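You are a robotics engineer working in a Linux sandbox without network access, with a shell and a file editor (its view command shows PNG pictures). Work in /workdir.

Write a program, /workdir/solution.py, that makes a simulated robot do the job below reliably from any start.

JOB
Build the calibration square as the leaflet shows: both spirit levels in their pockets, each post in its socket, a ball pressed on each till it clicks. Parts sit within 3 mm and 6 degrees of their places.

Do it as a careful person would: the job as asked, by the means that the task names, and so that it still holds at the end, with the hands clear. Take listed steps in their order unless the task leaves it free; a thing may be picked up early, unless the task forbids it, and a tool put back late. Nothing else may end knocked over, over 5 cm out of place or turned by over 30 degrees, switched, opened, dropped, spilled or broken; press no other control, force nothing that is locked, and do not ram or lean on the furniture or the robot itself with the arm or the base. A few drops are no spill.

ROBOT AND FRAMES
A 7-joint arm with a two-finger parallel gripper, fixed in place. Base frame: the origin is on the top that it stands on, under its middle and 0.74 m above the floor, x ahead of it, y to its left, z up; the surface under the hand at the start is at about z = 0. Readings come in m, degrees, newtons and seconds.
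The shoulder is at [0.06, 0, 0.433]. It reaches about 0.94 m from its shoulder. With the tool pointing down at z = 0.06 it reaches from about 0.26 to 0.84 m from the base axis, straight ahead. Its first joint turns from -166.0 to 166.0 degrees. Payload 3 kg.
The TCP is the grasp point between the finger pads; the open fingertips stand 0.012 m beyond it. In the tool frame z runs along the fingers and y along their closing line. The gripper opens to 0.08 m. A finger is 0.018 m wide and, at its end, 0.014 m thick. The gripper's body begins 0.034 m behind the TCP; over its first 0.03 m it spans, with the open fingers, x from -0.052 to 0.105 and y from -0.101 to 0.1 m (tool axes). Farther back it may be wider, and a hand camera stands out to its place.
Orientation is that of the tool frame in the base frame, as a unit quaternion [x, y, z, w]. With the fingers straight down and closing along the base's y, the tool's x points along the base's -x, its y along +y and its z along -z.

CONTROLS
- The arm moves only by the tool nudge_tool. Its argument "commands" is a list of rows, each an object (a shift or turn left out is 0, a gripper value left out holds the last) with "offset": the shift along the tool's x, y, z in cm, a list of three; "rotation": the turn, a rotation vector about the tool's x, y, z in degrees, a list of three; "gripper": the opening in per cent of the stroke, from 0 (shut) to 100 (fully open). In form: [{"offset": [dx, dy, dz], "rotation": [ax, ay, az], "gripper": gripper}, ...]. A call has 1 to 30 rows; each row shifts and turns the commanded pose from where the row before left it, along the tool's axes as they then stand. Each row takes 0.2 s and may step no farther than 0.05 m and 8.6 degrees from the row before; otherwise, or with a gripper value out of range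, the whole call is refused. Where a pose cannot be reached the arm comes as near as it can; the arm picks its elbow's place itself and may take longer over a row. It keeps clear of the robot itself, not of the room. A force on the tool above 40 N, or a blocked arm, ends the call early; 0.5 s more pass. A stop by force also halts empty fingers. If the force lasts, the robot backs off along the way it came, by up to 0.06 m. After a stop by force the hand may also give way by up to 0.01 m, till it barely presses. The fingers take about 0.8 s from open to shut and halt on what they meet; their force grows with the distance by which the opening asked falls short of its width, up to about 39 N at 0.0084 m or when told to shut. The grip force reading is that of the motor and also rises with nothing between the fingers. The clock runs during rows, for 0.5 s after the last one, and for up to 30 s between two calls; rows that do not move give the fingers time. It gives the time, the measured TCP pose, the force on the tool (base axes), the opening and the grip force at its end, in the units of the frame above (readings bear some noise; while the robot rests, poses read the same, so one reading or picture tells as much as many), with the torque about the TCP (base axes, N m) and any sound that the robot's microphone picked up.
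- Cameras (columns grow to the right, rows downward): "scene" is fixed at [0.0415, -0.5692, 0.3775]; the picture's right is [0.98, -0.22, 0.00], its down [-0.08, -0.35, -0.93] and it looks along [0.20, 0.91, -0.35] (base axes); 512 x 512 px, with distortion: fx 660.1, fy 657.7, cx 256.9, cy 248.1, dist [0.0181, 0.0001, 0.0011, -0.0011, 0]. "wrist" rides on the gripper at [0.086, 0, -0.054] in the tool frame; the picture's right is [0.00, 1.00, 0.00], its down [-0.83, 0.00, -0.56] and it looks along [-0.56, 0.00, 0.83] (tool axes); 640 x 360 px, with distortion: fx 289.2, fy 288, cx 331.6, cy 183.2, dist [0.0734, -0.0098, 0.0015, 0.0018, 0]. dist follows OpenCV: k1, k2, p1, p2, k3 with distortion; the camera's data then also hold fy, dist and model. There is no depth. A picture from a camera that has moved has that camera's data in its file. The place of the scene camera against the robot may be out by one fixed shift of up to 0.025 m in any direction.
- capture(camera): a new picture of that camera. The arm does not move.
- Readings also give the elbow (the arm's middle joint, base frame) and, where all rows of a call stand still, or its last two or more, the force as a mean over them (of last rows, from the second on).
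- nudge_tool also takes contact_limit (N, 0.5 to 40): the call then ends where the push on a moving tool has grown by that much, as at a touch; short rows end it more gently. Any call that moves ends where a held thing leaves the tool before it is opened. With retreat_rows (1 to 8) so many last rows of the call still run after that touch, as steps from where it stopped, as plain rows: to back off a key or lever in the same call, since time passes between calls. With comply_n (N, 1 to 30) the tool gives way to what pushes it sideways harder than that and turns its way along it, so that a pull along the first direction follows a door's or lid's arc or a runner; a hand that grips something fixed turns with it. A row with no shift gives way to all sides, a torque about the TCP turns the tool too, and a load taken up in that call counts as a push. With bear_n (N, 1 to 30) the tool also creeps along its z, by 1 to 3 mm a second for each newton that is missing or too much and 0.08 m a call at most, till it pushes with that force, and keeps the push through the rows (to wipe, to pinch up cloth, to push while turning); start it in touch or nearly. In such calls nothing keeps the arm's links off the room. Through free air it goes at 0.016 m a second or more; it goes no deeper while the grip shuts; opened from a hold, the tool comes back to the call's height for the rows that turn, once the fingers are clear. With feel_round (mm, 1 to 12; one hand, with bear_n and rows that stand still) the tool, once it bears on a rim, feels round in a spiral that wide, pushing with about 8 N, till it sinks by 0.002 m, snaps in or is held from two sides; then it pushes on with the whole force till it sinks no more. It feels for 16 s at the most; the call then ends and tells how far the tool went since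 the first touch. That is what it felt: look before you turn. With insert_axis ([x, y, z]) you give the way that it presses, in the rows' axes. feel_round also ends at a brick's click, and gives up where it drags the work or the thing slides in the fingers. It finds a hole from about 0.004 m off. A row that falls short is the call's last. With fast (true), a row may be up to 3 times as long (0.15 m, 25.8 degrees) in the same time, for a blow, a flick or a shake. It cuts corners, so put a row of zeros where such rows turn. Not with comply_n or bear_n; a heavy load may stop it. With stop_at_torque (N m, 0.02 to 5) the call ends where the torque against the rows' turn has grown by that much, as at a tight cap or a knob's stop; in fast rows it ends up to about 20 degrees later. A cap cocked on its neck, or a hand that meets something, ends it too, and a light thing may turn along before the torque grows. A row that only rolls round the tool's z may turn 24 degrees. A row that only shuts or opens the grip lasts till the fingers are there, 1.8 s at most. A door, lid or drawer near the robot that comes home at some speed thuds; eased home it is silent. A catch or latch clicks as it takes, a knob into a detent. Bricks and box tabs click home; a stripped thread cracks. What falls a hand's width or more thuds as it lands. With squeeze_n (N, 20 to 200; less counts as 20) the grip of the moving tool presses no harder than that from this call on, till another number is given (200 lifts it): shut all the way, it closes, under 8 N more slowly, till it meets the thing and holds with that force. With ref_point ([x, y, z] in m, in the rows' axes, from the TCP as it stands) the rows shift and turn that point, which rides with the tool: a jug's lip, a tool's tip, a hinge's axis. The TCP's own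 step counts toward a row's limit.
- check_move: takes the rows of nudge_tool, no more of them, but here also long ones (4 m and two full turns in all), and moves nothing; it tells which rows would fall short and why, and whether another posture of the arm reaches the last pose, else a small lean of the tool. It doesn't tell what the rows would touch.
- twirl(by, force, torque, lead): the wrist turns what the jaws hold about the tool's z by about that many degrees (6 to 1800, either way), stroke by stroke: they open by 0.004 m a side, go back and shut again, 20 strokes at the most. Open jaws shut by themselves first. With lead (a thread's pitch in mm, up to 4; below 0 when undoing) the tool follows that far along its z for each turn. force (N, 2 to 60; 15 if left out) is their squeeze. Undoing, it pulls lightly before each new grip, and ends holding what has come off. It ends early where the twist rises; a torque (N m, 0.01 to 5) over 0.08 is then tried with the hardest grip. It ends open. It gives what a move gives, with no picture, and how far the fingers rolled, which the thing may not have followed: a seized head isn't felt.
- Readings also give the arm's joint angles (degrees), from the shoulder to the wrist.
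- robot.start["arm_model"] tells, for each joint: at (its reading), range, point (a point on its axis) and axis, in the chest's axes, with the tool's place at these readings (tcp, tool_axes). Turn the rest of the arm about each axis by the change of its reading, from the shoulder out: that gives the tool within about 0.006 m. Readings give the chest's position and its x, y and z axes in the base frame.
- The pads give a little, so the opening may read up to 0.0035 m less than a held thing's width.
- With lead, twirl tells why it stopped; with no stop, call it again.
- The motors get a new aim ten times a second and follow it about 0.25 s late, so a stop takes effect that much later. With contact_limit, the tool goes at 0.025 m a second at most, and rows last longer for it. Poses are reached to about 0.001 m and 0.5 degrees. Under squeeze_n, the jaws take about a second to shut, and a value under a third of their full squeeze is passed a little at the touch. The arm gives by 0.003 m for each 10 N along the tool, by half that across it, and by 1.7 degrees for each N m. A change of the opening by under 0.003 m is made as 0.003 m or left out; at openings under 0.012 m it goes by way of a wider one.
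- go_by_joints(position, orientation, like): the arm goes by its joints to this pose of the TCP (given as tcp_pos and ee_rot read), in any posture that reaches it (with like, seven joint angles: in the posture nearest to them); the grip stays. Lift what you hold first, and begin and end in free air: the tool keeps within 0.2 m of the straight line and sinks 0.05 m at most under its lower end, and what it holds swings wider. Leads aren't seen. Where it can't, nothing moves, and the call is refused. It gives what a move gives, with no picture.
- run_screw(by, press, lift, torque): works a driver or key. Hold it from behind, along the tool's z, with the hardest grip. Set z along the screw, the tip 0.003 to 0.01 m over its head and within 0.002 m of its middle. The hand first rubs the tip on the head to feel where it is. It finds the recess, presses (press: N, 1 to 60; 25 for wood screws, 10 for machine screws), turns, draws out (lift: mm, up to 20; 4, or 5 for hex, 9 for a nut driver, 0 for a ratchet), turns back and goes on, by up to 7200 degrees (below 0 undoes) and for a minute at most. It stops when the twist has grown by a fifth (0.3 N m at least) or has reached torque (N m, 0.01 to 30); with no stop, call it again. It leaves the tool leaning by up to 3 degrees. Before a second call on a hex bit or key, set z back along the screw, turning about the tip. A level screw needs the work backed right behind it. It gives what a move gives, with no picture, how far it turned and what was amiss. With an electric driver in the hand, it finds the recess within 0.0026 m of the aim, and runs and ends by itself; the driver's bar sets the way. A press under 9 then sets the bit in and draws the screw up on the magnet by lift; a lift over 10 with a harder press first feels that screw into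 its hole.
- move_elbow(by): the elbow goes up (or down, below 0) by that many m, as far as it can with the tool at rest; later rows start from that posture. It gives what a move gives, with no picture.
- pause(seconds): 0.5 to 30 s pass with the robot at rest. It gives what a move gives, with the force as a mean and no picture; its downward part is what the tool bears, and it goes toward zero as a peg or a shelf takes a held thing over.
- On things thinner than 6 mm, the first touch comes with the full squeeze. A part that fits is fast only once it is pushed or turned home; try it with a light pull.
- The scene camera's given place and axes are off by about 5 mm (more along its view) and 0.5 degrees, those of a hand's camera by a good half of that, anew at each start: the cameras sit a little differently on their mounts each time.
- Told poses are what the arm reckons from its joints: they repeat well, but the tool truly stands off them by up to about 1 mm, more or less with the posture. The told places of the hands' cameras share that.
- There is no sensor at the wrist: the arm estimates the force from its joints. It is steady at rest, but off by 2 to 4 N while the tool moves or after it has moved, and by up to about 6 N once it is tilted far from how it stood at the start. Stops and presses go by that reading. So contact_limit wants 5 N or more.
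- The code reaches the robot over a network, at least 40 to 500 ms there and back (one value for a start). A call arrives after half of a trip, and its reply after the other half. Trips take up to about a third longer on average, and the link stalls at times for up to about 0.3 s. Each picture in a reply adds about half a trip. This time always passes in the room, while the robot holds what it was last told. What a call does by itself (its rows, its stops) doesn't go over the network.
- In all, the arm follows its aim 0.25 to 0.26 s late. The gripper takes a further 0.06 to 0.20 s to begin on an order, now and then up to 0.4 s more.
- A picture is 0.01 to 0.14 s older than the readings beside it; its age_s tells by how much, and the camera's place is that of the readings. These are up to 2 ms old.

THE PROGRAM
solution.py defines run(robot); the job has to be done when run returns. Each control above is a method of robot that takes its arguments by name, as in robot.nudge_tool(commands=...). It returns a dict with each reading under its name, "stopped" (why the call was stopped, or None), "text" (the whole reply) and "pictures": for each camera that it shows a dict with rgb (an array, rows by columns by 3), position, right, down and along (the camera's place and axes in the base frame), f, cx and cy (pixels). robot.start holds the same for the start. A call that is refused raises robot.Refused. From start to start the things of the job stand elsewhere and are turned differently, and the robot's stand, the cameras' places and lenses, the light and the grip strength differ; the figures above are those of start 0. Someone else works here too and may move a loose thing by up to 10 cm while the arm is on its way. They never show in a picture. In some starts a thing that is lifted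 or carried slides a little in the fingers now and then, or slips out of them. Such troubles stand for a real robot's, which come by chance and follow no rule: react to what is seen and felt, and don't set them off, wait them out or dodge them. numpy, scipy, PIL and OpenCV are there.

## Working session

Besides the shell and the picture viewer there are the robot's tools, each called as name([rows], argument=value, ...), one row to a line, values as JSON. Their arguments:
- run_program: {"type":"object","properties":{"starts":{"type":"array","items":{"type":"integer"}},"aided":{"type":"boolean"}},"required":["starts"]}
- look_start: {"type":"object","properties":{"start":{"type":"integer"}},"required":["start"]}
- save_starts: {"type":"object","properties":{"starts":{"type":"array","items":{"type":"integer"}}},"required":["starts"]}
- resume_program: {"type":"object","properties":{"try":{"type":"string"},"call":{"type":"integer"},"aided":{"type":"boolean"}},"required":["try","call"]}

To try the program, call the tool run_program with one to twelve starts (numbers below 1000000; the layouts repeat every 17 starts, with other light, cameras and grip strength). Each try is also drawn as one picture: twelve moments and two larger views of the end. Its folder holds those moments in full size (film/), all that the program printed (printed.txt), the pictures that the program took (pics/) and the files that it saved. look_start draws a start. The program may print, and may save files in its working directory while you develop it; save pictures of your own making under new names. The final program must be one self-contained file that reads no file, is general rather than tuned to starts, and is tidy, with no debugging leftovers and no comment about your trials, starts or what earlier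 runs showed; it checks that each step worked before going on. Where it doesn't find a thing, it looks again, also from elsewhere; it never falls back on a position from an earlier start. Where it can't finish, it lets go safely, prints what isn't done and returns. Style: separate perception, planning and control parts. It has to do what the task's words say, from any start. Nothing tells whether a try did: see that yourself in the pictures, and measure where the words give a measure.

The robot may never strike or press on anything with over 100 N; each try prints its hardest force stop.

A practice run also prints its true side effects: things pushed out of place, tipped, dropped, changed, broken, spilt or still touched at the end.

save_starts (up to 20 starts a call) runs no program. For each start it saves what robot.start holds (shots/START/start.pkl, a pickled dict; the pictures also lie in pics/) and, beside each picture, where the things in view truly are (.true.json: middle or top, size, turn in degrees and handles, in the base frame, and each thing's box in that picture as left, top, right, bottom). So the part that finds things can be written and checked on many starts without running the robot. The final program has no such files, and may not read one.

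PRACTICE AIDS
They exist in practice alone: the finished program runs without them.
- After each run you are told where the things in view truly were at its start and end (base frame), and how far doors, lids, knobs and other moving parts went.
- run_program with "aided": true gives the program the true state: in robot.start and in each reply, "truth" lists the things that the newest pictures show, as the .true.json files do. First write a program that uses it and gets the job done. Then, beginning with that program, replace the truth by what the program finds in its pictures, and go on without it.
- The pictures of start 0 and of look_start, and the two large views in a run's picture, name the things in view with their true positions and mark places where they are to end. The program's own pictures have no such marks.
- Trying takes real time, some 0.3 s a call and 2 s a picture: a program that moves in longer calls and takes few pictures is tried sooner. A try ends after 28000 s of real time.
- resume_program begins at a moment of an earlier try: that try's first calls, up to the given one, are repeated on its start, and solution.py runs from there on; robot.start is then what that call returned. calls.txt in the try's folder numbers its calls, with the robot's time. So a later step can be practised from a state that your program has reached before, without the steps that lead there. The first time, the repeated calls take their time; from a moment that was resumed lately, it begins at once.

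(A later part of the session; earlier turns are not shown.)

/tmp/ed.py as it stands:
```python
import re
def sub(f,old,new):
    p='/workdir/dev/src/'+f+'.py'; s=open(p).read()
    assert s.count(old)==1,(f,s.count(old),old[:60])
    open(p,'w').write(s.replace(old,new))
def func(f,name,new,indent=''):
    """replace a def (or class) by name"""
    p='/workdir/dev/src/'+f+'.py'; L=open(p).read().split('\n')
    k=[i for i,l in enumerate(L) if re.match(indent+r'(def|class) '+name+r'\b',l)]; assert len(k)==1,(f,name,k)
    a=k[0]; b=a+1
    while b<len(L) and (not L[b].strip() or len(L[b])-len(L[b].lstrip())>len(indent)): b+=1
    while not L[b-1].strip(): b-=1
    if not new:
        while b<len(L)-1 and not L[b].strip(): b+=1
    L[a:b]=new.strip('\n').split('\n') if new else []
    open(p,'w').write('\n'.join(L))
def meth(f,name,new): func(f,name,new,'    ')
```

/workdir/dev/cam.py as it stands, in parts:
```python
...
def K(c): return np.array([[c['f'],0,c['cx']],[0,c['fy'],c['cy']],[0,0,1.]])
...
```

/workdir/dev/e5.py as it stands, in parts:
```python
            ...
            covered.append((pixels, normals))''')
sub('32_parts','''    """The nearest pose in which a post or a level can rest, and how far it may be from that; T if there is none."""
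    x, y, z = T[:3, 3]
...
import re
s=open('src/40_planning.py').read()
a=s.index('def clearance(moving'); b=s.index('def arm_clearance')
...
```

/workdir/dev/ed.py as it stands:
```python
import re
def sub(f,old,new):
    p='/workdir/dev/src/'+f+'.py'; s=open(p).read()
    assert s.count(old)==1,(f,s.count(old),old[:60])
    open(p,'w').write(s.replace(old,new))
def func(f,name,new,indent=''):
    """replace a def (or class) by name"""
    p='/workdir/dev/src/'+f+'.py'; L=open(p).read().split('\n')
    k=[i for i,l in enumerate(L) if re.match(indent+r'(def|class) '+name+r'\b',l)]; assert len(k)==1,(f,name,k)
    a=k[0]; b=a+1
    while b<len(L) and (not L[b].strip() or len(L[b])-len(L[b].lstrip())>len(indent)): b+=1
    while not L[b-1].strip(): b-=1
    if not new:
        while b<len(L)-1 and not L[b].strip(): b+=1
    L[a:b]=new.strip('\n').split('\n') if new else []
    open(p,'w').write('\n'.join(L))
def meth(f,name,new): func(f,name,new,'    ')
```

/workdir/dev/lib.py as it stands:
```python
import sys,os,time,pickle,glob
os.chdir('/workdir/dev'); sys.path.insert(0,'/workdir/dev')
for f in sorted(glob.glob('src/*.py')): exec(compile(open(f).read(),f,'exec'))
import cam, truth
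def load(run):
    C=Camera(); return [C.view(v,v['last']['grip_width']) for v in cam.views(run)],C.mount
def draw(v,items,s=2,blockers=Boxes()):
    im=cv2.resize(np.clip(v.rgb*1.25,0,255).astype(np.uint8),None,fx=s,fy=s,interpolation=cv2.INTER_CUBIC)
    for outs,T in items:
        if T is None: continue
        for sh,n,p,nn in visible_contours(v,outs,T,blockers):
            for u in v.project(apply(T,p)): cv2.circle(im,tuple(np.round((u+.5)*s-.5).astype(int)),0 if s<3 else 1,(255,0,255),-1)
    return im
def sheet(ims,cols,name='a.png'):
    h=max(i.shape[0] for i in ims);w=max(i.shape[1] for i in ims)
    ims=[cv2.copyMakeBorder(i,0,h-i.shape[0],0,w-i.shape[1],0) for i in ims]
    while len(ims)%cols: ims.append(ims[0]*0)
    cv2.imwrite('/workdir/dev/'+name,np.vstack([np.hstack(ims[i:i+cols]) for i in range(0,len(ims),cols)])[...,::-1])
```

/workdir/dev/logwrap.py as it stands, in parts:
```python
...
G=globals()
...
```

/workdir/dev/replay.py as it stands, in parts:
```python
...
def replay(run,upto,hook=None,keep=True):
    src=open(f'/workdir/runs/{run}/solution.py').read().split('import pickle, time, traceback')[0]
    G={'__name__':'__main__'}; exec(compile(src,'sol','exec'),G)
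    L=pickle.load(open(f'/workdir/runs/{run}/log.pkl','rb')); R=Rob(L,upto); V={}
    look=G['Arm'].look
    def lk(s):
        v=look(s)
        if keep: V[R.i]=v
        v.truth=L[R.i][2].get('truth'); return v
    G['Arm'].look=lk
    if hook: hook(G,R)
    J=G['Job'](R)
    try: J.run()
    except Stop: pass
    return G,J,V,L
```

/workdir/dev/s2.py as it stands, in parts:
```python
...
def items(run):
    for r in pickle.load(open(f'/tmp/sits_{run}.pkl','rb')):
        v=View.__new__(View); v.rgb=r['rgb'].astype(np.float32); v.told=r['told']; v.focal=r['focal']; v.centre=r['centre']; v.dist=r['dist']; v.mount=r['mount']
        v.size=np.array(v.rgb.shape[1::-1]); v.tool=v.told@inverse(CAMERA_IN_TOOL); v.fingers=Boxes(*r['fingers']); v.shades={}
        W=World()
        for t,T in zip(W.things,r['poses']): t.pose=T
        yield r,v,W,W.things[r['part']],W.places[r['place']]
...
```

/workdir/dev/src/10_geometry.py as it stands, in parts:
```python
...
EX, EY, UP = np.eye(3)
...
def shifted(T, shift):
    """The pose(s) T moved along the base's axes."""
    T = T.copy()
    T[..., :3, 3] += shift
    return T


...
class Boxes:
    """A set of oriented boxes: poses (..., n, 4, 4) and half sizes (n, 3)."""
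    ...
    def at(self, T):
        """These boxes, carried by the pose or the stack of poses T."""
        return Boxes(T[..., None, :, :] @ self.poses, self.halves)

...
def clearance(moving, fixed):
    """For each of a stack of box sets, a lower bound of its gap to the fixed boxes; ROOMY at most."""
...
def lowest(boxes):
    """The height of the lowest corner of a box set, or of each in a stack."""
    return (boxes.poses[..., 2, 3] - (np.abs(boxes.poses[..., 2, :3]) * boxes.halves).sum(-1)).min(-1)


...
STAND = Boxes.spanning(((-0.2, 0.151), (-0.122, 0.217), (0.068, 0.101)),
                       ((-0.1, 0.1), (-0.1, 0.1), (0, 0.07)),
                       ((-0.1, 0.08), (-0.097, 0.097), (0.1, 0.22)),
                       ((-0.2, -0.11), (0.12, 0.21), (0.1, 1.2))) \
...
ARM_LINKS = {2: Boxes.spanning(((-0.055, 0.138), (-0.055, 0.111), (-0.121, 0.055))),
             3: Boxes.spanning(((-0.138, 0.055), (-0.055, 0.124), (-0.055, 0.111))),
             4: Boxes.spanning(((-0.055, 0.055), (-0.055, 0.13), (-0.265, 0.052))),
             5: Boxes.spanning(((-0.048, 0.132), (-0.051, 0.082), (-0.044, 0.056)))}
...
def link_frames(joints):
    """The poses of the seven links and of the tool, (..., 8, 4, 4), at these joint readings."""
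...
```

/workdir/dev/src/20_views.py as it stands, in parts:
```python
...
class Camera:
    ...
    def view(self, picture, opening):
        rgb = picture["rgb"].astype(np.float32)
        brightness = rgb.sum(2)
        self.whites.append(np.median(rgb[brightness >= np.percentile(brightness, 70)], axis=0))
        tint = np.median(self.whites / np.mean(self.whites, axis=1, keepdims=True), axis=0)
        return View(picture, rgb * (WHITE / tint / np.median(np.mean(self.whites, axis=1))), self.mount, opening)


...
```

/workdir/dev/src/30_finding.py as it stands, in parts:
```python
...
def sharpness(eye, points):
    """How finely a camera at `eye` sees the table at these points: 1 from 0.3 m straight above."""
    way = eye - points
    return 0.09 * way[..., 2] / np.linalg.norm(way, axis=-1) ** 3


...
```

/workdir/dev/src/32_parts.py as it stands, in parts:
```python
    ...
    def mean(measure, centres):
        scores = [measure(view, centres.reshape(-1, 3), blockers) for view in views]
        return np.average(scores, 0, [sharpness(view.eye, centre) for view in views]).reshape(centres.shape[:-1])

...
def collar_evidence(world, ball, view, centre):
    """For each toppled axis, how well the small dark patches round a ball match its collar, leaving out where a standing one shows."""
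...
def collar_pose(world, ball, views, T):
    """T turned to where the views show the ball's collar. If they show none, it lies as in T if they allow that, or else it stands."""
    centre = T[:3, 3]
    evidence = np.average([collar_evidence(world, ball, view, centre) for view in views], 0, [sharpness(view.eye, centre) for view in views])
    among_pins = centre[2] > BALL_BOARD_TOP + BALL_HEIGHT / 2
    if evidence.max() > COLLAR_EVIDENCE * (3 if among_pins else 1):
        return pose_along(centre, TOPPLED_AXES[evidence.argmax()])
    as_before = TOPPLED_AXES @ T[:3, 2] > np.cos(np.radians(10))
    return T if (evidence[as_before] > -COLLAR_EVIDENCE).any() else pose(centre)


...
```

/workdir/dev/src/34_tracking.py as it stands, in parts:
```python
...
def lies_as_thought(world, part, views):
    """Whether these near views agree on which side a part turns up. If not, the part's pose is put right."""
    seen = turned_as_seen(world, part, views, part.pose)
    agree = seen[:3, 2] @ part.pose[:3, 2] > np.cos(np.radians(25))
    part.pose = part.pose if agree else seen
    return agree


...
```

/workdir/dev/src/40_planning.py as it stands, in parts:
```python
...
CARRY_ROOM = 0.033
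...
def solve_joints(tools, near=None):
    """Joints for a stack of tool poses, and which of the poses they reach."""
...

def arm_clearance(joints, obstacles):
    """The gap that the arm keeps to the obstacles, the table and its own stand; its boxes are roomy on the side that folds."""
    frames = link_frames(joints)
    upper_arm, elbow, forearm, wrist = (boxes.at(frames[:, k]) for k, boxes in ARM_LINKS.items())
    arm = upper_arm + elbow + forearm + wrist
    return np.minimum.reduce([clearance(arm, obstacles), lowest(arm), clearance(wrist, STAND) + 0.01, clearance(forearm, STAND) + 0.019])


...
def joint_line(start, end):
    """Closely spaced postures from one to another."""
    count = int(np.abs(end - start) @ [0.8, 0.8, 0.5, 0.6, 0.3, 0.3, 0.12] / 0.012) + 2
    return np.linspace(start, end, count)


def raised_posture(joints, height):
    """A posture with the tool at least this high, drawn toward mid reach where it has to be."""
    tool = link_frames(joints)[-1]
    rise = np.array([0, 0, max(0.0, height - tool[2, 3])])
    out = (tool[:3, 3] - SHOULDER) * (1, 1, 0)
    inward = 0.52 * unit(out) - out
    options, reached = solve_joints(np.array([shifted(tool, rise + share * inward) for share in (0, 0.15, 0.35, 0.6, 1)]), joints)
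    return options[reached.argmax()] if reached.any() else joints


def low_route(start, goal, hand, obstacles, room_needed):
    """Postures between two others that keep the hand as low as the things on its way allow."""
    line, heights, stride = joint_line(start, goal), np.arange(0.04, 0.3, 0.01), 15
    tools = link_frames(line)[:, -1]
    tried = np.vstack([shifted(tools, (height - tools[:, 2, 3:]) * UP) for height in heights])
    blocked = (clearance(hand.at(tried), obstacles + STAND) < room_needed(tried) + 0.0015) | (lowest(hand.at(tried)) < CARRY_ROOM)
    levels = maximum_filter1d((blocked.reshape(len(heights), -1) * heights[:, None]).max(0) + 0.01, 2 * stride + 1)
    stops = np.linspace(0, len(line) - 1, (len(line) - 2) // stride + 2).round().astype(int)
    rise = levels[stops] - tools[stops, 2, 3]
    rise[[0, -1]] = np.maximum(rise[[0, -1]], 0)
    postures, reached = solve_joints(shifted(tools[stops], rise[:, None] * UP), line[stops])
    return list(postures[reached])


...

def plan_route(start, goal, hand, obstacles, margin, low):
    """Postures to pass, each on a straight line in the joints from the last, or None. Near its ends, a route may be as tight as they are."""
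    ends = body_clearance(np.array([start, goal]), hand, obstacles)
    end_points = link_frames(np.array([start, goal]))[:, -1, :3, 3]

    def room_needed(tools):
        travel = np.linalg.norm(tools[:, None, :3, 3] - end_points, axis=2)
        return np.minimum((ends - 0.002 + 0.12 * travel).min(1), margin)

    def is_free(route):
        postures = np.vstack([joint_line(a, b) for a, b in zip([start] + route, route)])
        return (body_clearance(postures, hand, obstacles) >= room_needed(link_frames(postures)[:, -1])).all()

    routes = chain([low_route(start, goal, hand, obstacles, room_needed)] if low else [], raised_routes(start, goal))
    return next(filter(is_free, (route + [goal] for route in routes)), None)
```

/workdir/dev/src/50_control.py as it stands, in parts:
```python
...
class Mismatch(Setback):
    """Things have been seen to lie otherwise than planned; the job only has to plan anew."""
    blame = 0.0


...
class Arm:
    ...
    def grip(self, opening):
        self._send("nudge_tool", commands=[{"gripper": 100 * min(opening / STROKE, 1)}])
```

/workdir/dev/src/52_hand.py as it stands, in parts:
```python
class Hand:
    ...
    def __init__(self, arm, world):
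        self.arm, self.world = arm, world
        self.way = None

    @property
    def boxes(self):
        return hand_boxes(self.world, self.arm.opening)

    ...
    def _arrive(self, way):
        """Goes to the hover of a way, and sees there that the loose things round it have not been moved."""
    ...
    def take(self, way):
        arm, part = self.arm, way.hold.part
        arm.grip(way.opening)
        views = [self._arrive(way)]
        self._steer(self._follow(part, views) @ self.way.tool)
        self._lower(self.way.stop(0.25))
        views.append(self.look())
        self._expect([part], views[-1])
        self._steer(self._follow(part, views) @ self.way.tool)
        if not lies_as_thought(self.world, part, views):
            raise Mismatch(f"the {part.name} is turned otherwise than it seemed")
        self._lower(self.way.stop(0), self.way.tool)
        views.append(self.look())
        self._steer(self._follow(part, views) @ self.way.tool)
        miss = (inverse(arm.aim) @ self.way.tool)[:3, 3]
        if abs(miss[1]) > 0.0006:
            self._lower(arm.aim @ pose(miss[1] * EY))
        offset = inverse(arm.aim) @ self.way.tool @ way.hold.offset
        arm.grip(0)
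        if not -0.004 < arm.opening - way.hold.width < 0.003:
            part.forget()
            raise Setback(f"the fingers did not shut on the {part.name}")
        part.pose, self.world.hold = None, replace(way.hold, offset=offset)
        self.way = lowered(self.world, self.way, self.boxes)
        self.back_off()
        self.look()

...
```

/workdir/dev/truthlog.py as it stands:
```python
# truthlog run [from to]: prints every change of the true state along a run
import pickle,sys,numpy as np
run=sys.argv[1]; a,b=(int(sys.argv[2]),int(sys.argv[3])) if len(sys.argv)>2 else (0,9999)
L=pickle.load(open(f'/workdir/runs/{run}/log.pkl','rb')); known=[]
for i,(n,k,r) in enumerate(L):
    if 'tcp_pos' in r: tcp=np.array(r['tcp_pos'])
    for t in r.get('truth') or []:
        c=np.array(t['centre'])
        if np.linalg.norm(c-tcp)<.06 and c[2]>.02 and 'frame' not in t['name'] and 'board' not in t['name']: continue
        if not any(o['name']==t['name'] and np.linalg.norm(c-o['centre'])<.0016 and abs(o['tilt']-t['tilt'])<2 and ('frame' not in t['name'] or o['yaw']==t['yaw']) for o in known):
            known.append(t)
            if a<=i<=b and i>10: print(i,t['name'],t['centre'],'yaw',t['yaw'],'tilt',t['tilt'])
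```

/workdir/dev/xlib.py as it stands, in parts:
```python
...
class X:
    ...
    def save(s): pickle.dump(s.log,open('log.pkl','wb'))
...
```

```bash
cd /workdir/dev; python - <<'E'
from ed import *
sub('32_parts','''    evidence = np.average([collar_evidence(world, ball, view, centre) for view in views], 0, [sharpness(view.eye, centre) for view in views])
''','''    votes = np.array([collar_evidence(world, ball, view, centre) for view in views])
    plain_denials = np.minimum(votes + 0.5, 0)
    evidence = np.average(votes + 3 * plain_denials, 0, [sharpness(view.eye, centre) for view in views])
''')
sub('52_hand','''        self.way = None

    @property''','''        self.way = None
        self.disputed = {}

    @property''')
sub('52_hand','''        arm.grip(way.opening)
        views = [self._arrive(way)]
''','''        earlier_views, self.disputed = self.disputed.get(part, []), {}
        arm.grip(way.opening)
        views = [self._arrive(way)]
''')
sub('52_hand','''        if not lies_as_thought(self.world, part, views):
''','''        if not lies_as_thought(self.world, part, earlier_views + views):
            self.disputed = {part: earlier_views + views}
''')
sub('50_control','''    blame = 0.0
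''','''    blame = 0.3
''')
E
grep -n "SETBACK" ../runs/027_start82/trace.txt | cut -c1-150; grep -n "plan_pick" ../runs/027_start82/trace.txt | tail -6 | cut -c1-150;  python truthlog.py 027_start82 400 600 | tail -8
```

```text
87: 208 _insert SETBACK the green post did not go in
88: 208 put SETBACK the green post did not go in
149: 356 put SETBACK the arm stopped on its way: the held thing left the tool; the commanded pose is now the measured one
115: 266 plan_pick ball c0.0 at [0.738 0.224 0.014] yaw -60 tilt 0 open 27 rise 0 -> None (2s)
129: 302 plan_pick ball c0.0 at [0.682 0.346 0.014] yaw -75 tilt 0 open 27 rise 0 -> None 
143: 340 plan_pick ball c0.2 at [0.617 0.444 0.015] yaw 120 tilt 8 open 27 rise 8 -> None 
156: 415 plan_pick None 
163: 462 plan_pick None 
170: 514 plan_pick None 
```

View /workdir/runs/027_start82/film.png

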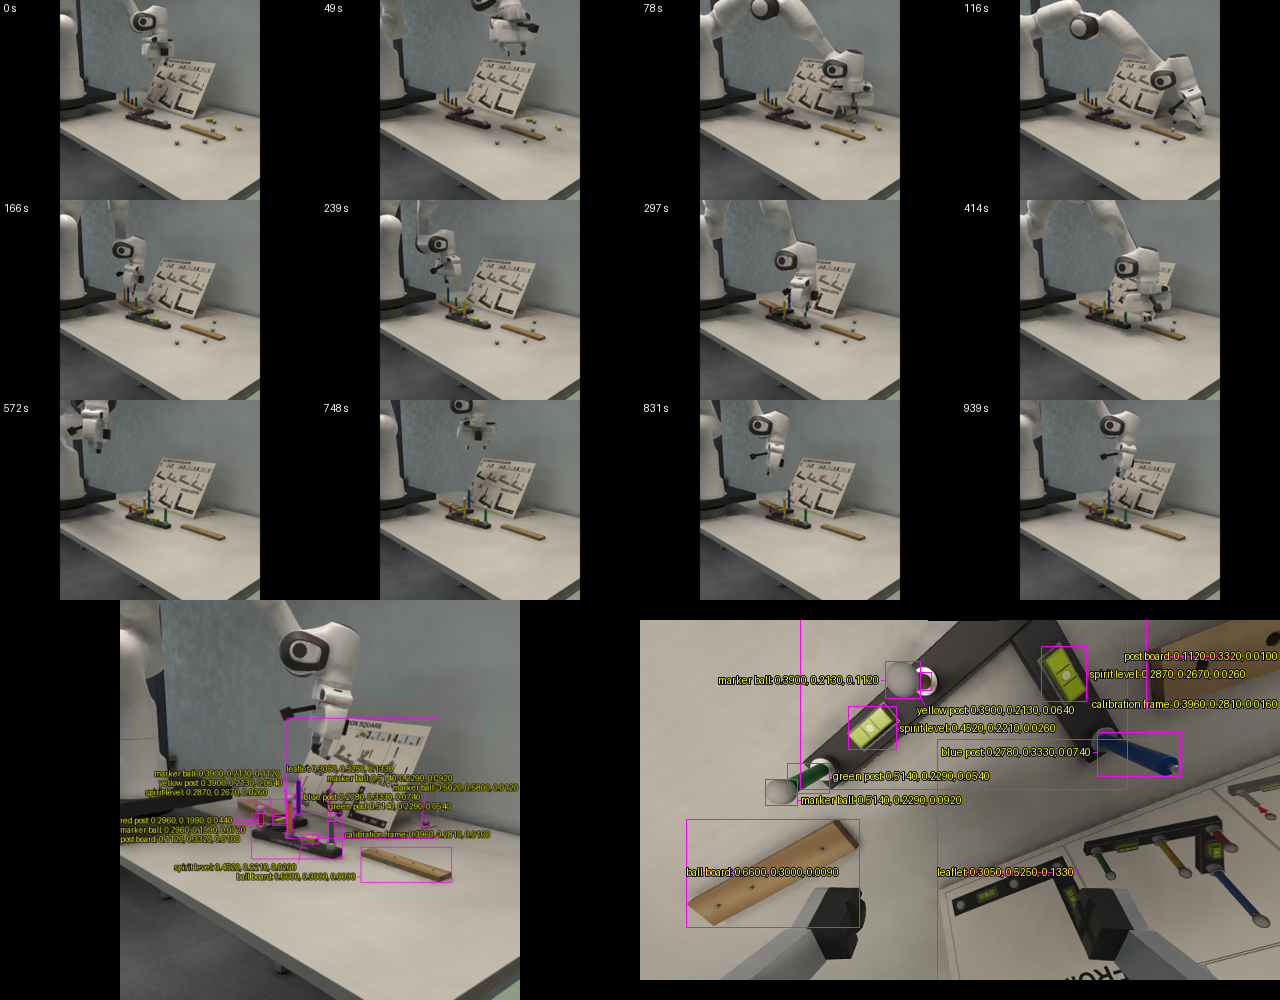

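```bash
cd /workdir/dev; python calls.py 027_start82 351 356 | cut -c1-170; python truthlog.py 027_start82 352 400 | tail -4; grep -n "SETBACK\|plan_pick" ../runs/027_start85/trace.txt | cut -c1-150 | sed -n '1,32p'; python truthlog.py 027_start85 150 400 | tail -8
```

```text
351 nudge_tool 7 rows sum [ 3.28 -4.76 46.33] lim None grip None tcp [620.4 438.4  61.1] F [-0.7, 0.3, -1.0] w 0.0176 t 494.4  
352 capture tool [619.73 439.26  61.18]
353 go_by_joints  tcp [620.7 438.7 139.8] F [0.5, 0.8, -0.7] w 0.0176 t 496.1  
354 go_by_joints  tcp [595.4 444.7 160.7] F [-1.1, 0.3, 0.7] w 0.0176 t 497.1  
355 go_by_joints  tcp [572.1 448.  160.4] F [-0.4, 1.1, 0.5] w 0.0176 t 498.2  
356 go_by_joints  tcp [554.1 451.6 230.6] F [-0.1, 0.5, 1.3] w 0.0 t 499.4 the held thing left the tool; the commanded pose is now the measured one ['heard: thud']

356 marker ball [0.503, 0.635, 0.012] yaw -106.0 tilt 112
357 marker ball [0.502, 0.58, 0.012] yaw 2.0 tilt 63
4:  25 plan_pick spirit level c1.9 at [0.23  0.131 0.02 ] yaw -147 tilt 25 open 48 rise 25 -> None (3s)
8:  32 take SETBACK the spirit level is no longer where it was
10:  42 plan_pick spirit level c1.5 at [0.243 0.194 0.02 ] yaw 33 tilt -8 open 48 rise 8 -> None 
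24:  69 plan_pick spirit level c5.7 at [0.169 0.086 0.021] yaw 169 tilt 36 open 29 rise 36 -> None 
25:  73 take SETBACK the arm cannot go down here
26:  74 plan_pick spirit level c8.1 at [0.169 0.087 0.021] yaw -178 tilt 36 open 35 rise 36 -> None 
27:  78 take SETBACK the arm cannot go down here
28:  79 plan_pick spirit level c13.6 at [0.157 0.093 0.025] yaw -178 tilt 42 open 35 rise 42 -> None 
29:  83 take SETBACK the arm cannot go down here
30:  84 plan_pick spirit level c10.8 at [0.17  0.086 0.021] yaw 169 tilt 47 open 29 rise 47 -> None 
39: 100 put SETBACK the frame is no longer where it was
50: 142 plan_pick spirit level c0.0 at [0.316 0.213 0.019] yaw -75 tilt 0 open 23 rise 0 -> None 
65: 169 plan_pick red post c2.2 at [0.283 0.583 0.045] yaw -75 tilt 0 open 20 rise 0 -> None 
79: 195 plan_pick yellow post c0.1 at [0.317 0.678 0.076] yaw -105 tilt 8 open 20 rise 8 -> None 
85: 216 put SETBACK the arm stopped on its way: the held thing left the tool; the commanded pose is now the measured one
87: 225 plan_pick yellow post c2.8 at [0.051 0.544 0.015] yaw -146 tilt -30 open 20 rise 0 -> None (4s)
88: 228 take SETBACK the robot refused: it found no way there; nothing moved
89: 228 plan_pick yellow post c2.8 at [0.051 0.544 0.016] yaw 34 tilt 36 open 20 rise 0 -> None (4s)
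90: 230 take SETBACK the robot refused: it found no way there; nothing moved
91: 230 plan_pick yellow post c3.1 at [0.088 0.569 0.015] yaw -146 tilt -25 open 20 rise 25 -> None (4s)
92: 232 take SETBACK the robot refused: it found no way there; nothing moved
93: 232 plan_pick yellow post c5.1 at [0.053 0.543 0.015] yaw -116 tilt -25 open 35 rise 25 -> None (4s)
94: 234 take SETBACK the robot refused: it found no way there; nothing moved
95: 234 plan_pick yellow post c5.3 at [0.04  0.536 0.015] yaw -146 tilt -25 open 20 rise 0 -> None (4s)
96: 236 take SETBACK the robot refused: it found no way there; nothing moved
97: 236 plan_pick yellow post c6.3 at [0.05  0.545 0.015] yaw 4 tilt 47 open 35 rise 47 -> None (6s)
98: 238 take SETBACK the robot refused: it found no way there; nothing moved
99: 238 plan_pick yellow post c6.4 at [0.051 0.545 0.015] yaw -176 tilt -30 open 35 rise 30 -> None (5s)
100: 240 take SETBACK the robot refused: it found no way there; nothing moved
101: 240 plan_pick yellow post c5.7 at [0.077 0.562 0.015] yaw 19 tilt 42 open 26 rise 0 -> None (5s)
102: 242 take SETBACK the robot refused: it found no way there; nothing moved
103: 242 plan_pick yellow post c5.0 at [0.078 0.561 0.016] yaw 49 tilt 36 open 26 rise 36 -> None (4s)
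218 yellow post [0.078, 0.551, 0.006] yaw 123.0 tilt 90
219 yellow post [0.073, 0.559, 0.006] yaw -57.0 tilt 90
272 yellow post [0.184, 0.482, 0.015] yaw -105.0 tilt 90
274 yellow post [0.185, 0.481, 0.007] yaw -105.0 tilt 90
276 yellow post [0.184, 0.479, 0.006] yaw 76.0 tilt 90
315 blue post [0.343, 0.317, 0.074] yaw 56.0 tilt 0
349 yellow post [0.193, 0.386, 0.064] yaw -128.0 tilt 0
379 green post [0.085, 0.323, 0.054] yaw -79.0 tilt 0
```

```bash
cd /workdir/dev; cat > q4.py <<'E'
import pickle,glob,numpy as np
H=[];n=0
for f in sorted(glob.glob('/workdir/runs/02[4-7]*/log.pkl')):
    L=pickle.load(open(f,'rb')); prev=None; n+=1; top=0
    for i,(m,k,r) in enumerate(L):
        if 'tcp_pos' not in r: continue
        held=r['grip_width']>.004 and r['finger_force']>15
        if held and prev is not None: H.append((r['tcp_pos'][2],r['clock']-prev['clock'],m=='go_by_joints')); top=max(top,r['tcp_pos'][2])
        if 'left the tool' in (r.get('stopped') or ''):
            p=np.array(r['tcp_pos']); w=prev['grip_width']; kind='ball' if .016<w<.02 else 'post' if w<.013 else 'level'
            before=[t for rr in L[:i] for t in rr[2].get('truth') or []]; new=[t for rr in L[i+1:i+12] for t in rr[2].get('truth') or [] if kind in t['name'] and 'board' not in t['name'] and not any(o['name']==t['name'] and np.linalg.norm(np.subtract(o['centre'],t['centre']))<.003 for o in before[-3000:])]
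            print(f[14:-8],i,kind,m[:5],'z %.2f->%.2f'%(prev['tcp_pos'][2],p[2]),'step %.2f'%np.linalg.norm(p[:2]-prev['tcp_pos'][:2]),'rolled %.2f'%np.linalg.norm(np.array(new[-1]['centre'][:2])-p[:2]) if new else '?')
        prev=r
H=np.array(H); print(n,'runs; time held by height',[(h,round(H[H[:,0]>h,1].sum()/H[:,1].sum(),2)) for h in(.08,.12,.16,.2,.25)])
J=H[H[:,2]>0]; print('joint moves',[(h,round((J[:,0]>h).mean(),2)) for h in(.08,.12,.16,.2,.25)])
E
python q4.py
```

```text
024_start42 207 post nudge z 0.10->0.15 step 0.01 rolled 0.13
024_start42 644 ball go_by z 0.09->0.11 step 0.03 rolled 0.01
024_start5 99 post go_by z 0.10->0.14 step 0.00 rolled 0.00
024_start5 184 post go_by z 0.15->0.19 step 0.04 rolled 0.11
024_start5 228 post nudge z 0.06->0.11 step 0.00 ?
024_start58 211 post go_by z 0.13->0.15 step 0.02 rolled 0.06
025_start59 101 post go_by z 0.10->0.15 step 0.00 rolled 0.00
025_start59 179 post nudge z 0.10->0.15 step 0.01 rolled 0.01
025_start60 173 post nudge z 0.17->0.17 step 0.00 ?
026_start64 131 post nudge z 0.04->0.10 step 0.01 rolled 0.27
026_start68 311 ball nudge z 0.02->0.06 step 0.01 rolled 0.03
027_start76 85 level nudge z 0.05->0.05 step 0.00 ?
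027_start78 263 ball go_by z 0.09->0.11 step 0.04 rolled 0.12
027_start80 128 post go_by z 0.22->0.12 step 0.05 rolled 0.07
027_start82 356 ball go_by z 0.16->0.23 step 0.02 rolled 0.14
027_start85 216 post go_by z 0.18->0.15 step 0.04 rolled 0.18
39 runs; time held by height [(0.08, np.float64(0.6)), (0.12, np.float64(0.32)), (0.16, np.float64(0.09)), (0.2, np.float64(0.03)), (0.25, np.float64(0.0))]
joint moves [(0.08, np.float64(0.68)), (0.12, np.float64(0.46)), (0.16, np.float64(0.17)), (0.2, np.float64(0.05)), (0.25, np.float64(0.01))]
```

```bash
cd /workdir/dev; python - <<'E'
import pickle,numpy as np,glob
np.set_printoptions(suppress=True,linewidth=160)
L=pickle.load(open('/workdir/runs/027_start85/log.pkl','rb'))
for i in list(range(222,235))+list(range(250,262)):
    n,k,r=L[i]
    if n=='go_by_joints': print(i,np.round(k['position'],3),np.round(k['like']),'REFUSED' if 'refused' in r else np.round(r['joint angles']))
for f in sorted(glob.glob('/workdir/runs/02[0-7]*/log.pkl')):
    L=pickle.load(open(f,'rb')); q=None; last=None
    for i,(n,k,r) in enumerate(L):
        if 'joint angles' in r: q=np.round(r['joint angles']); p=np.round(r['tcp_pos'],2)
        if 'refused' in r and (last is None or (last!=q).any()): last=q; print(f[14:-8],i,r['refused'][:30],q,p,'->',np.round(k.get('like',0)),np.round(k.get('position',0),2))
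E
```

```text
222 [0.276 0.233 0.34 ] [ 46. -29.  -2. 160.   8.  58.  38.] [ 44. -29.  -1. 160.   9.  58.  38.]
224 [0.076 0.433 0.34 ] [ 86. -11.  -2. 146.  16.  48.  74.] [ 89. -11.  -4. 146.  15.  47.  74.]
227 [0.065 0.486 0.198] [116.  16. -24. 140.   6.  25.  76.] [114.  16. -23. 140.   5.  26.  77.]
228 [0.051 0.544 0.133] [143.  44. -44. 134.  -3.   4.  79.] REFUSED
230 [0.051 0.544 0.134] [ 152.   51.  -49.  135.    5.    2. -102.] REFUSED
232 [0.05  0.543 0.123] [135.  41. -37. 133.  -5.   5.  78.] REFUSED
234 [0.032 0.502 0.123] [125.  35. -23. 144.  16. -16.  28.] REFUSED
250 [0.052 0.544 0.133] [ 134.   39.  -38.  133.   -8.    6. -101.] REFUSED
252 [0.037 0.5   0.146] [121.  27. -22. 142.  14.   1. -39.] [120.  27. -22. 142.  12.   1. -37.]
253 [0.028 0.493 0.119] [ 127.   38.  -21.  145.   24.  -24. -155.] REFUSED
255 [0.054 0.546 0.131] [  91.   31.    0.  126.    0.   23. -123.] [  88.   31.    2.  126.   -4.   22. -120.]
024_start35 123 it found no way there; nothing [ 111.   36.  -53.  141. -113.  -24.  -14.] [0.21 0.33 0.13] -> [ 86.  18. -30. 152. -71.  -8. -40.] [0.22 0.38 0.16]
027_start85 228 it found no way there; nothing [114.  16. -23. 140.   5.  26.  77.] [0.06 0.49 0.2 ] -> [143.  44. -44. 134.  -3.   4.  79.] [0.05 0.54 0.13]
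027_start85 236 it found no way there; nothing [114.  16. -23. 140.   5.  25.  77.] [0.06 0.49 0.2 ] -> [137.  39. -39. 134.  -8.   6.  80.] [0.04 0.54 0.13]
027_start85 253 it found no way there; nothing [120.  27. -22. 142.  12.   1. -37.] [0.04 0.5  0.15] -> [ 127.   38.  -21.  145.   24.  -24. -155.] [0.03 0.49 0.12]
```

```bash
cd /workdir/dev; grep -n "^STAND" -B2 -A4 src/10_geometry.py | cut -c1-200; grep -n "^ARM_LINKS" -B1 -A5 src/10_geometry.py | cut -c1-200; grep -n "^JOINT_RANGE" -A1 src/10_geometry.py; cat > q5.py <<'E'
from lib import *
def cl(q):
    F=link_frames(np.radians(np.array(q,float))[None]); 
    return [ (k,[round(clearance(b.at(F[:,k]),Boxes(STAND.poses[j:j+1],STAND.halves[j:j+1]))[0]*1e3) for j in range(len(STAND.halves))]) for k,b in ARM_LINKS.items() if k>2],F[0,3,:3,3].round(2)
for q in [[143,44,-44,134,-3,4,79],[135,41,-37,133,-5,5,78],[125,35,-23,144,16,-16,28],[127,38,-21,145,24,-24,-155],[86,18,-30,152,-71,-8,-40],[111,36,-53,141,-113,-24,-14],[121,27,-22,142,14,1,-39]]: print(q,*cl(q))
Q=[]
for f in sorted(glob.glob('/workdir/runs/02[3-7]*/log.pkl')):
    L=pickle.load(open(f,'rb')); Q+=[k['like'] for n,k,r in L if n=='go_by_joints' and 'refused' not in r and 'like' in k]
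Q=np.array(Q); np.save('/tmp/accepted.npy',Q); print(len(Q),Q.min(0).round(),Q.max(0).round()); print((Q[:,5]<6).sum(),Q[np.argsort(Q[:,5])[:6]].round(), Q[np.argsort(-np.abs(Q[:,0]))[:6]].round(), Q[np.argsort(-np.abs(Q[:,2]))[:6]].round(),sep='\n')
E
OMP_NUM_THREADS=1 python q5.py
```

```text
174-CAMERA_IN_TOOL = pose((0.086, 0, -0.054), np.radians(-34.2) * EY) @ pose(turn=np.pi / 2 * UP)
175-
176:STAND = Boxes.spanning(((-0.2, 0.151), (-0.122, 0.217), (0.068, 0.101)),
177-                       ((-0.1, 0.1), (-0.1, 0.1), (0, 0.07)),
178-                       ((-0.1, 0.08), (-0.097, 0.097), (0.1, 0.22)),
179-                       ((-0.2, -0.11), (0.12, 0.21), (0.1, 1.2))) \
180-    + Boxes([flat_pose(SHOULDER[0], 0, 0.3, yaw) for yaw in np.radians([0, 45, 90, 135])], 4 * [(0.073, 0.031, 0.2)])
180-    + Boxes([flat_pose(SHOULDER[0], 0, 0.3, yaw) for yaw in np.radians([0, 45, 90, 135])], 4 * [(0.073, 0.031, 0.2)])
181:ARM_LINKS = {2: Boxes.spanning(((-0.055, 0.138), (-0.055, 0.111), (-0.121, 0.055))),
182-             3: Boxes.spanning(((-0.138, 0.055), (-0.055, 0.124), (-0.055, 0.111))),
183-             4: Boxes.spanning(((-0.055, 0.055), (-0.055, 0.13), (-0.265, 0.052))),
184-             5: Boxes.spanning(((-0.048, 0.132), (-0.051, 0.082), (-0.044, 0.056)))}
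185-PALM = Boxes.spanning(((-0.0205, 0.0205), (-0.102, 0.102), (-0.046, -0.034)),
186-                      ((-0.025, 0.025), (-0.103, 0.103), (-0.066, -0.046)),
167:JOINT_RANGE = np.radians([[-164, 164], [-99, 99], [-164, 164], [6, 174], [-164, 164], [-33, 179], [-209, 119]])
168-JOINT_SIGN = np.array([1, 1, 1, -1, 1, -1, 1])
[143, 44, -44, 134, -3, 4, 79] [(3, [30, 30, 30, -82, 30, 30, 30, 30]), (4, [30, 30, 30, 17, 30, 30, 30, 30]), (5, [30, 30, 30, 30, 30, 30, 30, 30])] [-0.11  0.2   0.62]
[135, 41, -37, 133, -5, 5, 78] [(3, [30, 30, 30, -48, 30, 30, 30, 30]), (4, [30, 30, 30, 28, 30, 30, 30, 30]), (5, [30, 30, 30, 30, 30, 30, 30, 30])] [-0.09  0.22  0.63]
[125, 35, -23, 144, 16, -16, 28] [(3, [30, 30, 30, -9, 30, 30, 30, 30]), (4, [30, 30, 30, 30, 30, 30, 30, 30]), (5, [30, 30, 30, 30, 30, 30, 30, 30])] [-0.05  0.22  0.65]
[127, 38, -21, 145, 24, -24, -155] [(3, [30, 30, 30, -24, 30, 30, 30, 30]), (4, [30, 30, 30, 30, 30, 30, 30, 30]), (5, [30, 30, 30, 30, 30, 30, 30, 30])] [-0.07  0.22  0.63]
[86, 18, -30, 152, -71, -8, -40] [(3, [30, 30, 30, 30, 30, 30, 30, 30]), (4, [30, 30, 30, 30, 30, 30, 30, 30]), (5, [30, 30, 30, 30, 30, 30, 30, 30])] [0.11 0.16 0.71]
[111, 36, -53, 141, -113, -24, -14] [(3, [30, 30, 30, 30, 30, 30, 30, 30]), (4, [30, 30, 30, 30, 30, 30, 30, 30]), (5, [30, 30, 30, 30, 30, 30, 30, 30])] [0.04 0.23 0.66]
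[121, 27, -22, 142, 14, 1, -39] [(3, [30, 30, 30, 18, 30, 30, 30, 30]), (4, [30, 30, 30, 30, 30, 30, 30, 30]), (5, [30, 30, 30, 30, 30, 30, 30, 30])] [-0.02  0.2   0.68]
7272 [-112.  -41.  -83.   57. -109.  -27. -201.] [122.  72.  51. 172.  64. 114. 111.]
542
[[  42.   45.   -8.  139.    9.  -27.   14.]
 [ 110.   35.  -54.  142. -109.  -24.   -9.]
 [ -14.   31.  -20.  155.   24.  -22.   27.]
 [ -14.   31.  -21.  154.   23.  -22.   27.]
 [ -42.   34.   24.  171.   -3.  -17.   73.]
 [  62.   35.  -34.  151.  -56.  -15.  -85.]]
[[ 122.   44.  -23.  117.  -34.   51.  -35.]
 [ 121.   27.  -22.  142.   14.    1.  -39.]
 [ 118.   48.  -23.  118.  -40.   44.  -30.]
 [ 116.   16.  -24.  140.    6.   25.   76.]
 [ 113.   48.  -21.  117.  -36.   47.  -43.]
 [-112.    7.    1.  118.    6.   56.   80.]]
[[ 89.  32. -83. 170.  31.  16.  74.]
 [ 89.  32. -83. 170.  31.  15.  74.]
 [ 89.  32. -83. 170.  31.  15.  74.]
 [ 89.  33. -83. 170.  31.  16.  74.]
 [ 89.  32. -83. 170.  31.  15.  74.]
 [ 89.  32. -83. 170.  32.  16.  74.]]
```

```bash
cd /workdir/dev; cat > q5.py <<'E'
from lib import *
Q=np.radians(np.load('/tmp/accepted.npy')); F=link_frames(Q); pole=Boxes(STAND.poses[3:4],STAND.halves[3:4])
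for k in (2,3): print(k,np.sort(clearance(ARM_LINKS[k].at(F[:,k]),STAND))[:6].round(3),np.sort(clearance(ARM_LINKS[k].at(F[:,k]),pole))[:6].round(3))
E
OMP_NUM_THREADS=1 python q5.py; python calls.py 027_start85 71 73 76 78 | cut -c1-260; python - <<'E'
import pickle
L=pickle.load(open('/workdir/runs/027_start85/log.pkl','rb'))
for i in (73,78,83): print(L[i][2]['text'][:420].replace('\n',' | ')); print([r['joint angles'] for n,k,r in L[:i] if 'joint angles' in r][-1])
E
```

```text
2 [-0.071 -0.066 -0.062 -0.061 -0.058 -0.058] [-0.071 -0.066 -0.062 -0.061 -0.058 -0.058]
3 [-0.024 -0.024 -0.024 -0.024 -0.024 -0.007] [-0.024 -0.024 -0.024 -0.024 -0.024 -0.007]
71 go_by_joints  tcp [233.   75.  118.7] F [0.6, 1.2, -2.2] w 0.0291 t 136.1  
72 capture tool [233.75  75.05 118.32]
73 check_move would fall short: row 8 (row 8: the arm would meet the robot's body; short by 0.01 m and 0.0 degrees

76 go_by_joints  tcp [233.8  89.2 118.4] F [-2.8, 0.3, 1.0] w 0.0351 t 141.9  
77 capture tool [234.84  89.07 118.13]
78 check_move would fall short: row 7, 8 (row 7: the arm would meet the robot's body; short by 0.009 m and 0.0 deg

would fall short: row 8 (row 8: the arm would meet the robot's body; short by 0.01 m and 0.0 degrees; another posture of the arm reaches the last pose)
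[4.6, 13.2, 10.0, 167.5, 22.0, 34.7, 3.1]
would fall short: row 7, 8 (row 7: the arm would meet the robot's body; short by 0.009 m and 0.0 degrees; no clear posture reaches the last pose from here; it does with the tool turned by [-12.0, 0.0, 9.0] degrees about the base axes)
[12.6, 13.8, 7.8, 165.8, 15.7, 36.0, 3.2]
would fall short: row 8 (row 8: the arm would meet the robot's body; short by 0.009 m and 0.0 degrees; no clear posture reaches the last pose from here; it does with the tool turned by [-11.0, 0.0, 10.0] degrees about the base axes)
[12.5, 17.5, 7.6, 161.9, 14.8, 42.1, 4.0]
```

```bash
cd /workdir/dev; cat > q5.py <<'E'
from lib import *
Q=[];K=[];N=[]
for f in sorted(glob.glob('/workdir/runs/02[3-7]*/log.pkl')):
    L=pickle.load(open(f,'rb'))
    for i,(n,k,r) in enumerate(L):
        if n=='go_by_joints' and 'refused' not in r: Q.append(r['joint angles']);K.append(k['like']);N.append(f[14:-8]+':%d'%i)
Q=np.radians(Q); K=np.radians(K); pole=Boxes(STAND.poses[3:4],STAND.halves[3:4])
for k in (2,3):
    c=clearance(ARM_LINKS[k].at(link_frames(Q)[:,k]),pole); ck=clearance(ARM_LINKS[k].at(link_frames(K)[:,k]),pole)
    print(k,(ck<0).sum(),(ck<.012).sum()); seen=set()
    for i in np.argsort(ck)[:60]:
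        if N[i][:11] not in seen and len(seen)<7: seen.add(N[i][:11]); print(N[i],'like %.3f got %.3f'%(ck[i],c[i]),np.degrees(K[i]).round(),np.degrees(Q[i]).round())
E
OMP_NUM_THREADS=1 python q5.py
```

```text
2 52 69
027_start85:319 like -0.071 got -0.061 [122.  44. -23. 117. -34.  51. -35.] [120.  43. -20. 116. -36.  52. -34.]
027_start82:513 like -0.062 got -0.062 [-40. -38.   5. 169. -12.  48. -88.] [-40. -38.   5. 169. -12.  48. -88.]
027_start83:13 like -0.058 got -0.057 [-43. -37.   4. 162. -11.  53. -92.] [-41. -36.   3. 162. -13.  54. -91.]
023_start43:23 like -0.058 got -0.049 [ -15.  -35.   -4.  170.    3.   34. -201.] [ -13.  -35.   -7.  170.    0.   34. -199.]
026_start66:16 like -0.057 got -0.057 [-43. -36.   4. 162. -11.  53. -92.] [-40. -36.   2. 162. -14.  54. -91.]
026_start71:21 like -0.046 got -0.046 [ -14.  -35.    5.  169.  -10.   39. -122.] [ -14.  -35.    6.  169.  -10.   39. -122.]
024_start54:11 like -0.042 got -0.035 [ -11.  -37.   -2.  172.    3.   34. -195.] [  -9.  -37.   -4.  172.   -0.   34. -192.]
3 6 13
026_start73:23 like -0.024 got -0.024 [-60. -38.  -6. 170.  11.  43. 107.] [-61. -38.  -5. 170.  11.  43. 107.]
024_start56:23 like -0.024 got -0.023 [-61. -38.  -6. 170.  11.  43. 107.] [-61. -37.  -5. 170.  11.  43. 107.]
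024_start5:26 like -0.024 got -0.023 [-61. -38.  -6. 170.  11.  43. 107.] [-61. -38.  -4. 170.  12.  43. 107.]
023_start5:26 like -0.024 got -0.024 [-61. -38.  -6. 170.  11.  43. 107.] [-61. -38.  -4. 170.  12.  43. 106.]
025_start5:26 like -0.024 got -0.024 [-61. -38.  -6. 170.  11.  43. 107.] [-62. -38.  -4. 170.  12.  43. 107.]
027_start85:319 like -0.007 got 0.003 [122.  44. -23. 117. -34.  51. -35.] [120.  43. -20. 116. -36.  52. -34.]
027_start82:513 like 0.003 got 0.003 [-40. -38.   5. 169. -12.  48. -88.] [-40. -38.   5. 169. -12.  48. -88.]
```

```bash
cd /workdir/dev; python - <<'E'
from ed import *
func('40_planning','arm_clearance','''def arm_clearance(joints, obstacles):
    """The gap that the arm keeps to the obstacles, the table and its own stand; its boxes are roomy on the side that folds."""
    frames = link_frames(joints)
    upper_arm, elbow, forearm, wrist = (boxes.at(frames[:, k]) for k, boxes in ARM_LINKS.items())
    arm = upper_arm + elbow + forearm + wrist
    return np.minimum.reduce([clearance(arm, obstacles), lowest(arm), clearance(elbow + wrist, STAND) + 0.01, clearance(forearm, STAND) + 0.019])
''')
func('40_planning','low_route','''def low_route(line, hand, obstacles, room_needed):
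    """Postures along a line of others that keep the hand as low as the things on its way allow."""
    tools, heights, stride = link_frames(line)[:, -1], np.arange(0.04, 0.3, 0.01), 15
    tried = np.vstack([shifted(tools, (height - tools[:, 2, 3:]) * UP) for height in heights])
    blocked = (clearance(hand.at(tried), obstacles + STAND) < room_needed(tried) + 0.0015) | (lowest(hand.at(tried)) < CARRY_ROOM)
    levels = maximum_filter1d((blocked.reshape(len(heights), -1) * heights[:, None]).max(0) + 0.01, 2 * stride + 1)
    stops = np.linspace(0, len(line) - 1, (len(line) - 2) // stride + 2).round().astype(int)
    rise = levels[stops] - tools[stops, 2, 3]
    rise[[0, -1]] = np.maximum(rise[[0, -1]], 0)
    postures, reached = solve_joints(shifted(tools[stops], rise[:, None] * UP), line[stops])
    return list(postures[reached])


def low_routes(start, goal, hand, obstacles, room_needed):
    """Low routes straight there and round either side; first the one that spends the least of its way high up."""
    first, middle, last = link_frames(np.array([start, (start + goal) / 2, goal]))[:, -1]
    aside = np.cross(UP, (last - first)[:3, 3])
    bends, reached = solve_joints(np.array([shifted(middle, share * aside) for share in (0, 0.2, -0.2, 0.4, -0.4)]), (start + goal) / 2)
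    routes = [low_route(np.vstack([joint_line(start, bend), joint_line(bend, goal)]), hand, obstacles, room_needed) for bend in bends[reached]]

    def exposure(route):
        return (link_frames(postures_on(start, route + [goal]))[:, -1, 2, 3] ** 2).sum()

    return sorted(routes, key=exposure)
''')
sub('40_planning','''def raised_posture(''','''def postures_on(start, route):
    return np.vstack([joint_line(a, b) for a, b in zip([start] + route, route)])


def raised_posture(''')
sub('40_planning','''        postures = np.vstack([joint_line(a, b) for a, b in zip([start] + route, route)])
''','''        postures = postures_on(start, route)
''')
sub('40_planning','chain([low_route(start, goal, hand, obstacles, room_needed)] if low else [],','chain(low_routes(start, goal, hand, obstacles, room_needed) if low else [],')
E
cat > q6.py <<'E'
# low routes: logged vs new
from lib import *
import replay as R_,io,contextlib
def coll(a):
    run,upto=a; out=[]
    def hook(G,R):
        f=G['plan_route']
        def g(start,goal,hand,obs,margin,low):
            r=f(start,goal,hand,obs,margin,low)
            if low: out.append((run,R.i,start,goal,(hand.poses,hand.halves),(obs.poses,obs.halves),margin,r))
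            return r
        G['plan_route']=g
    with contextlib.redirect_stdout(io.StringIO()): R_.replay(run,upto,hook,False)
    return out
def ev(c):
    run,i,s,g,h,o,m,old=c; t=time.time(); new=plan_route(s,g,Boxes(*h),Boxes(*o),m,True); t=time.time()-t
    def st(r):
        if r is None: return (np.nan,)*3
        z=link_frames(postures_on(s,r))[:,-1,2,3]; return z.max(),z.mean(),len(z)
    return st(old)+st(new)+(t,)
if __name__=='__main__':
    from multiprocessing import Pool
    if not os.path.exists('/tmp/lowr.pkl'): pickle.dump(sum(Pool(2).map(coll,[('027_start82',357),('027_start80',400),('027_start85',220),('027_start76',380),('027_start87',340),('027_start83',370)],1),[]),open('/tmp/lowr.pkl','wb'))
    C=pickle.load(open('/tmp/lowr.pkl','rb')); A=np.array(Pool(2).map(ev,C)); print(len(A),np.isnan(A).sum(0),np.nanmean(A,0).round(3))
    for k in np.argsort(-A[:,0])[:12]: print(C[k][0],C[k][1],A[k].round(2))
E
OMP_NUM_THREADS=1 python q6.py
```

```text
60 [1 1 1 1 1 1 0] [  0.16    0.117 161.695   0.152   0.107 164.525   0.858]
027_start82 217 [  0.34   0.21 101.     0.34   0.21 101.     0.57]
027_start85 110 [  0.34   0.15 380.     0.34   0.15 380.     1.14]
027_start82 352 [  0.25   0.19 236.     0.19   0.11 224.     1.35]
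027_start83 138 [  0.22   0.17 279.     0.2    0.16 270.     1.02]
027_start85 207 [  0.22   0.19 167.     0.15   0.12 190.     1.18]
027_start87 121 [  0.22   0.19 154.     0.21   0.15 185.     0.72]
027_start82 134 [  0.22   0.18 194.     0.21   0.16 221.     0.79]
027_start80 124 [  0.22   0.16 247.     0.22   0.16 246.     0.67]
027_start76 138 [  0.21   0.16 309.     0.15   0.13 234.     1.46]
027_start82 190 [  0.21   0.16 212.     0.17   0.15 177.     0.88]
027_start80 147 [  0.2    0.14 243.     0.2    0.14 243.     1.3 ]
027_start85 95 [  0.2    0.1  281.     0.2    0.1  281.     2.23]
```

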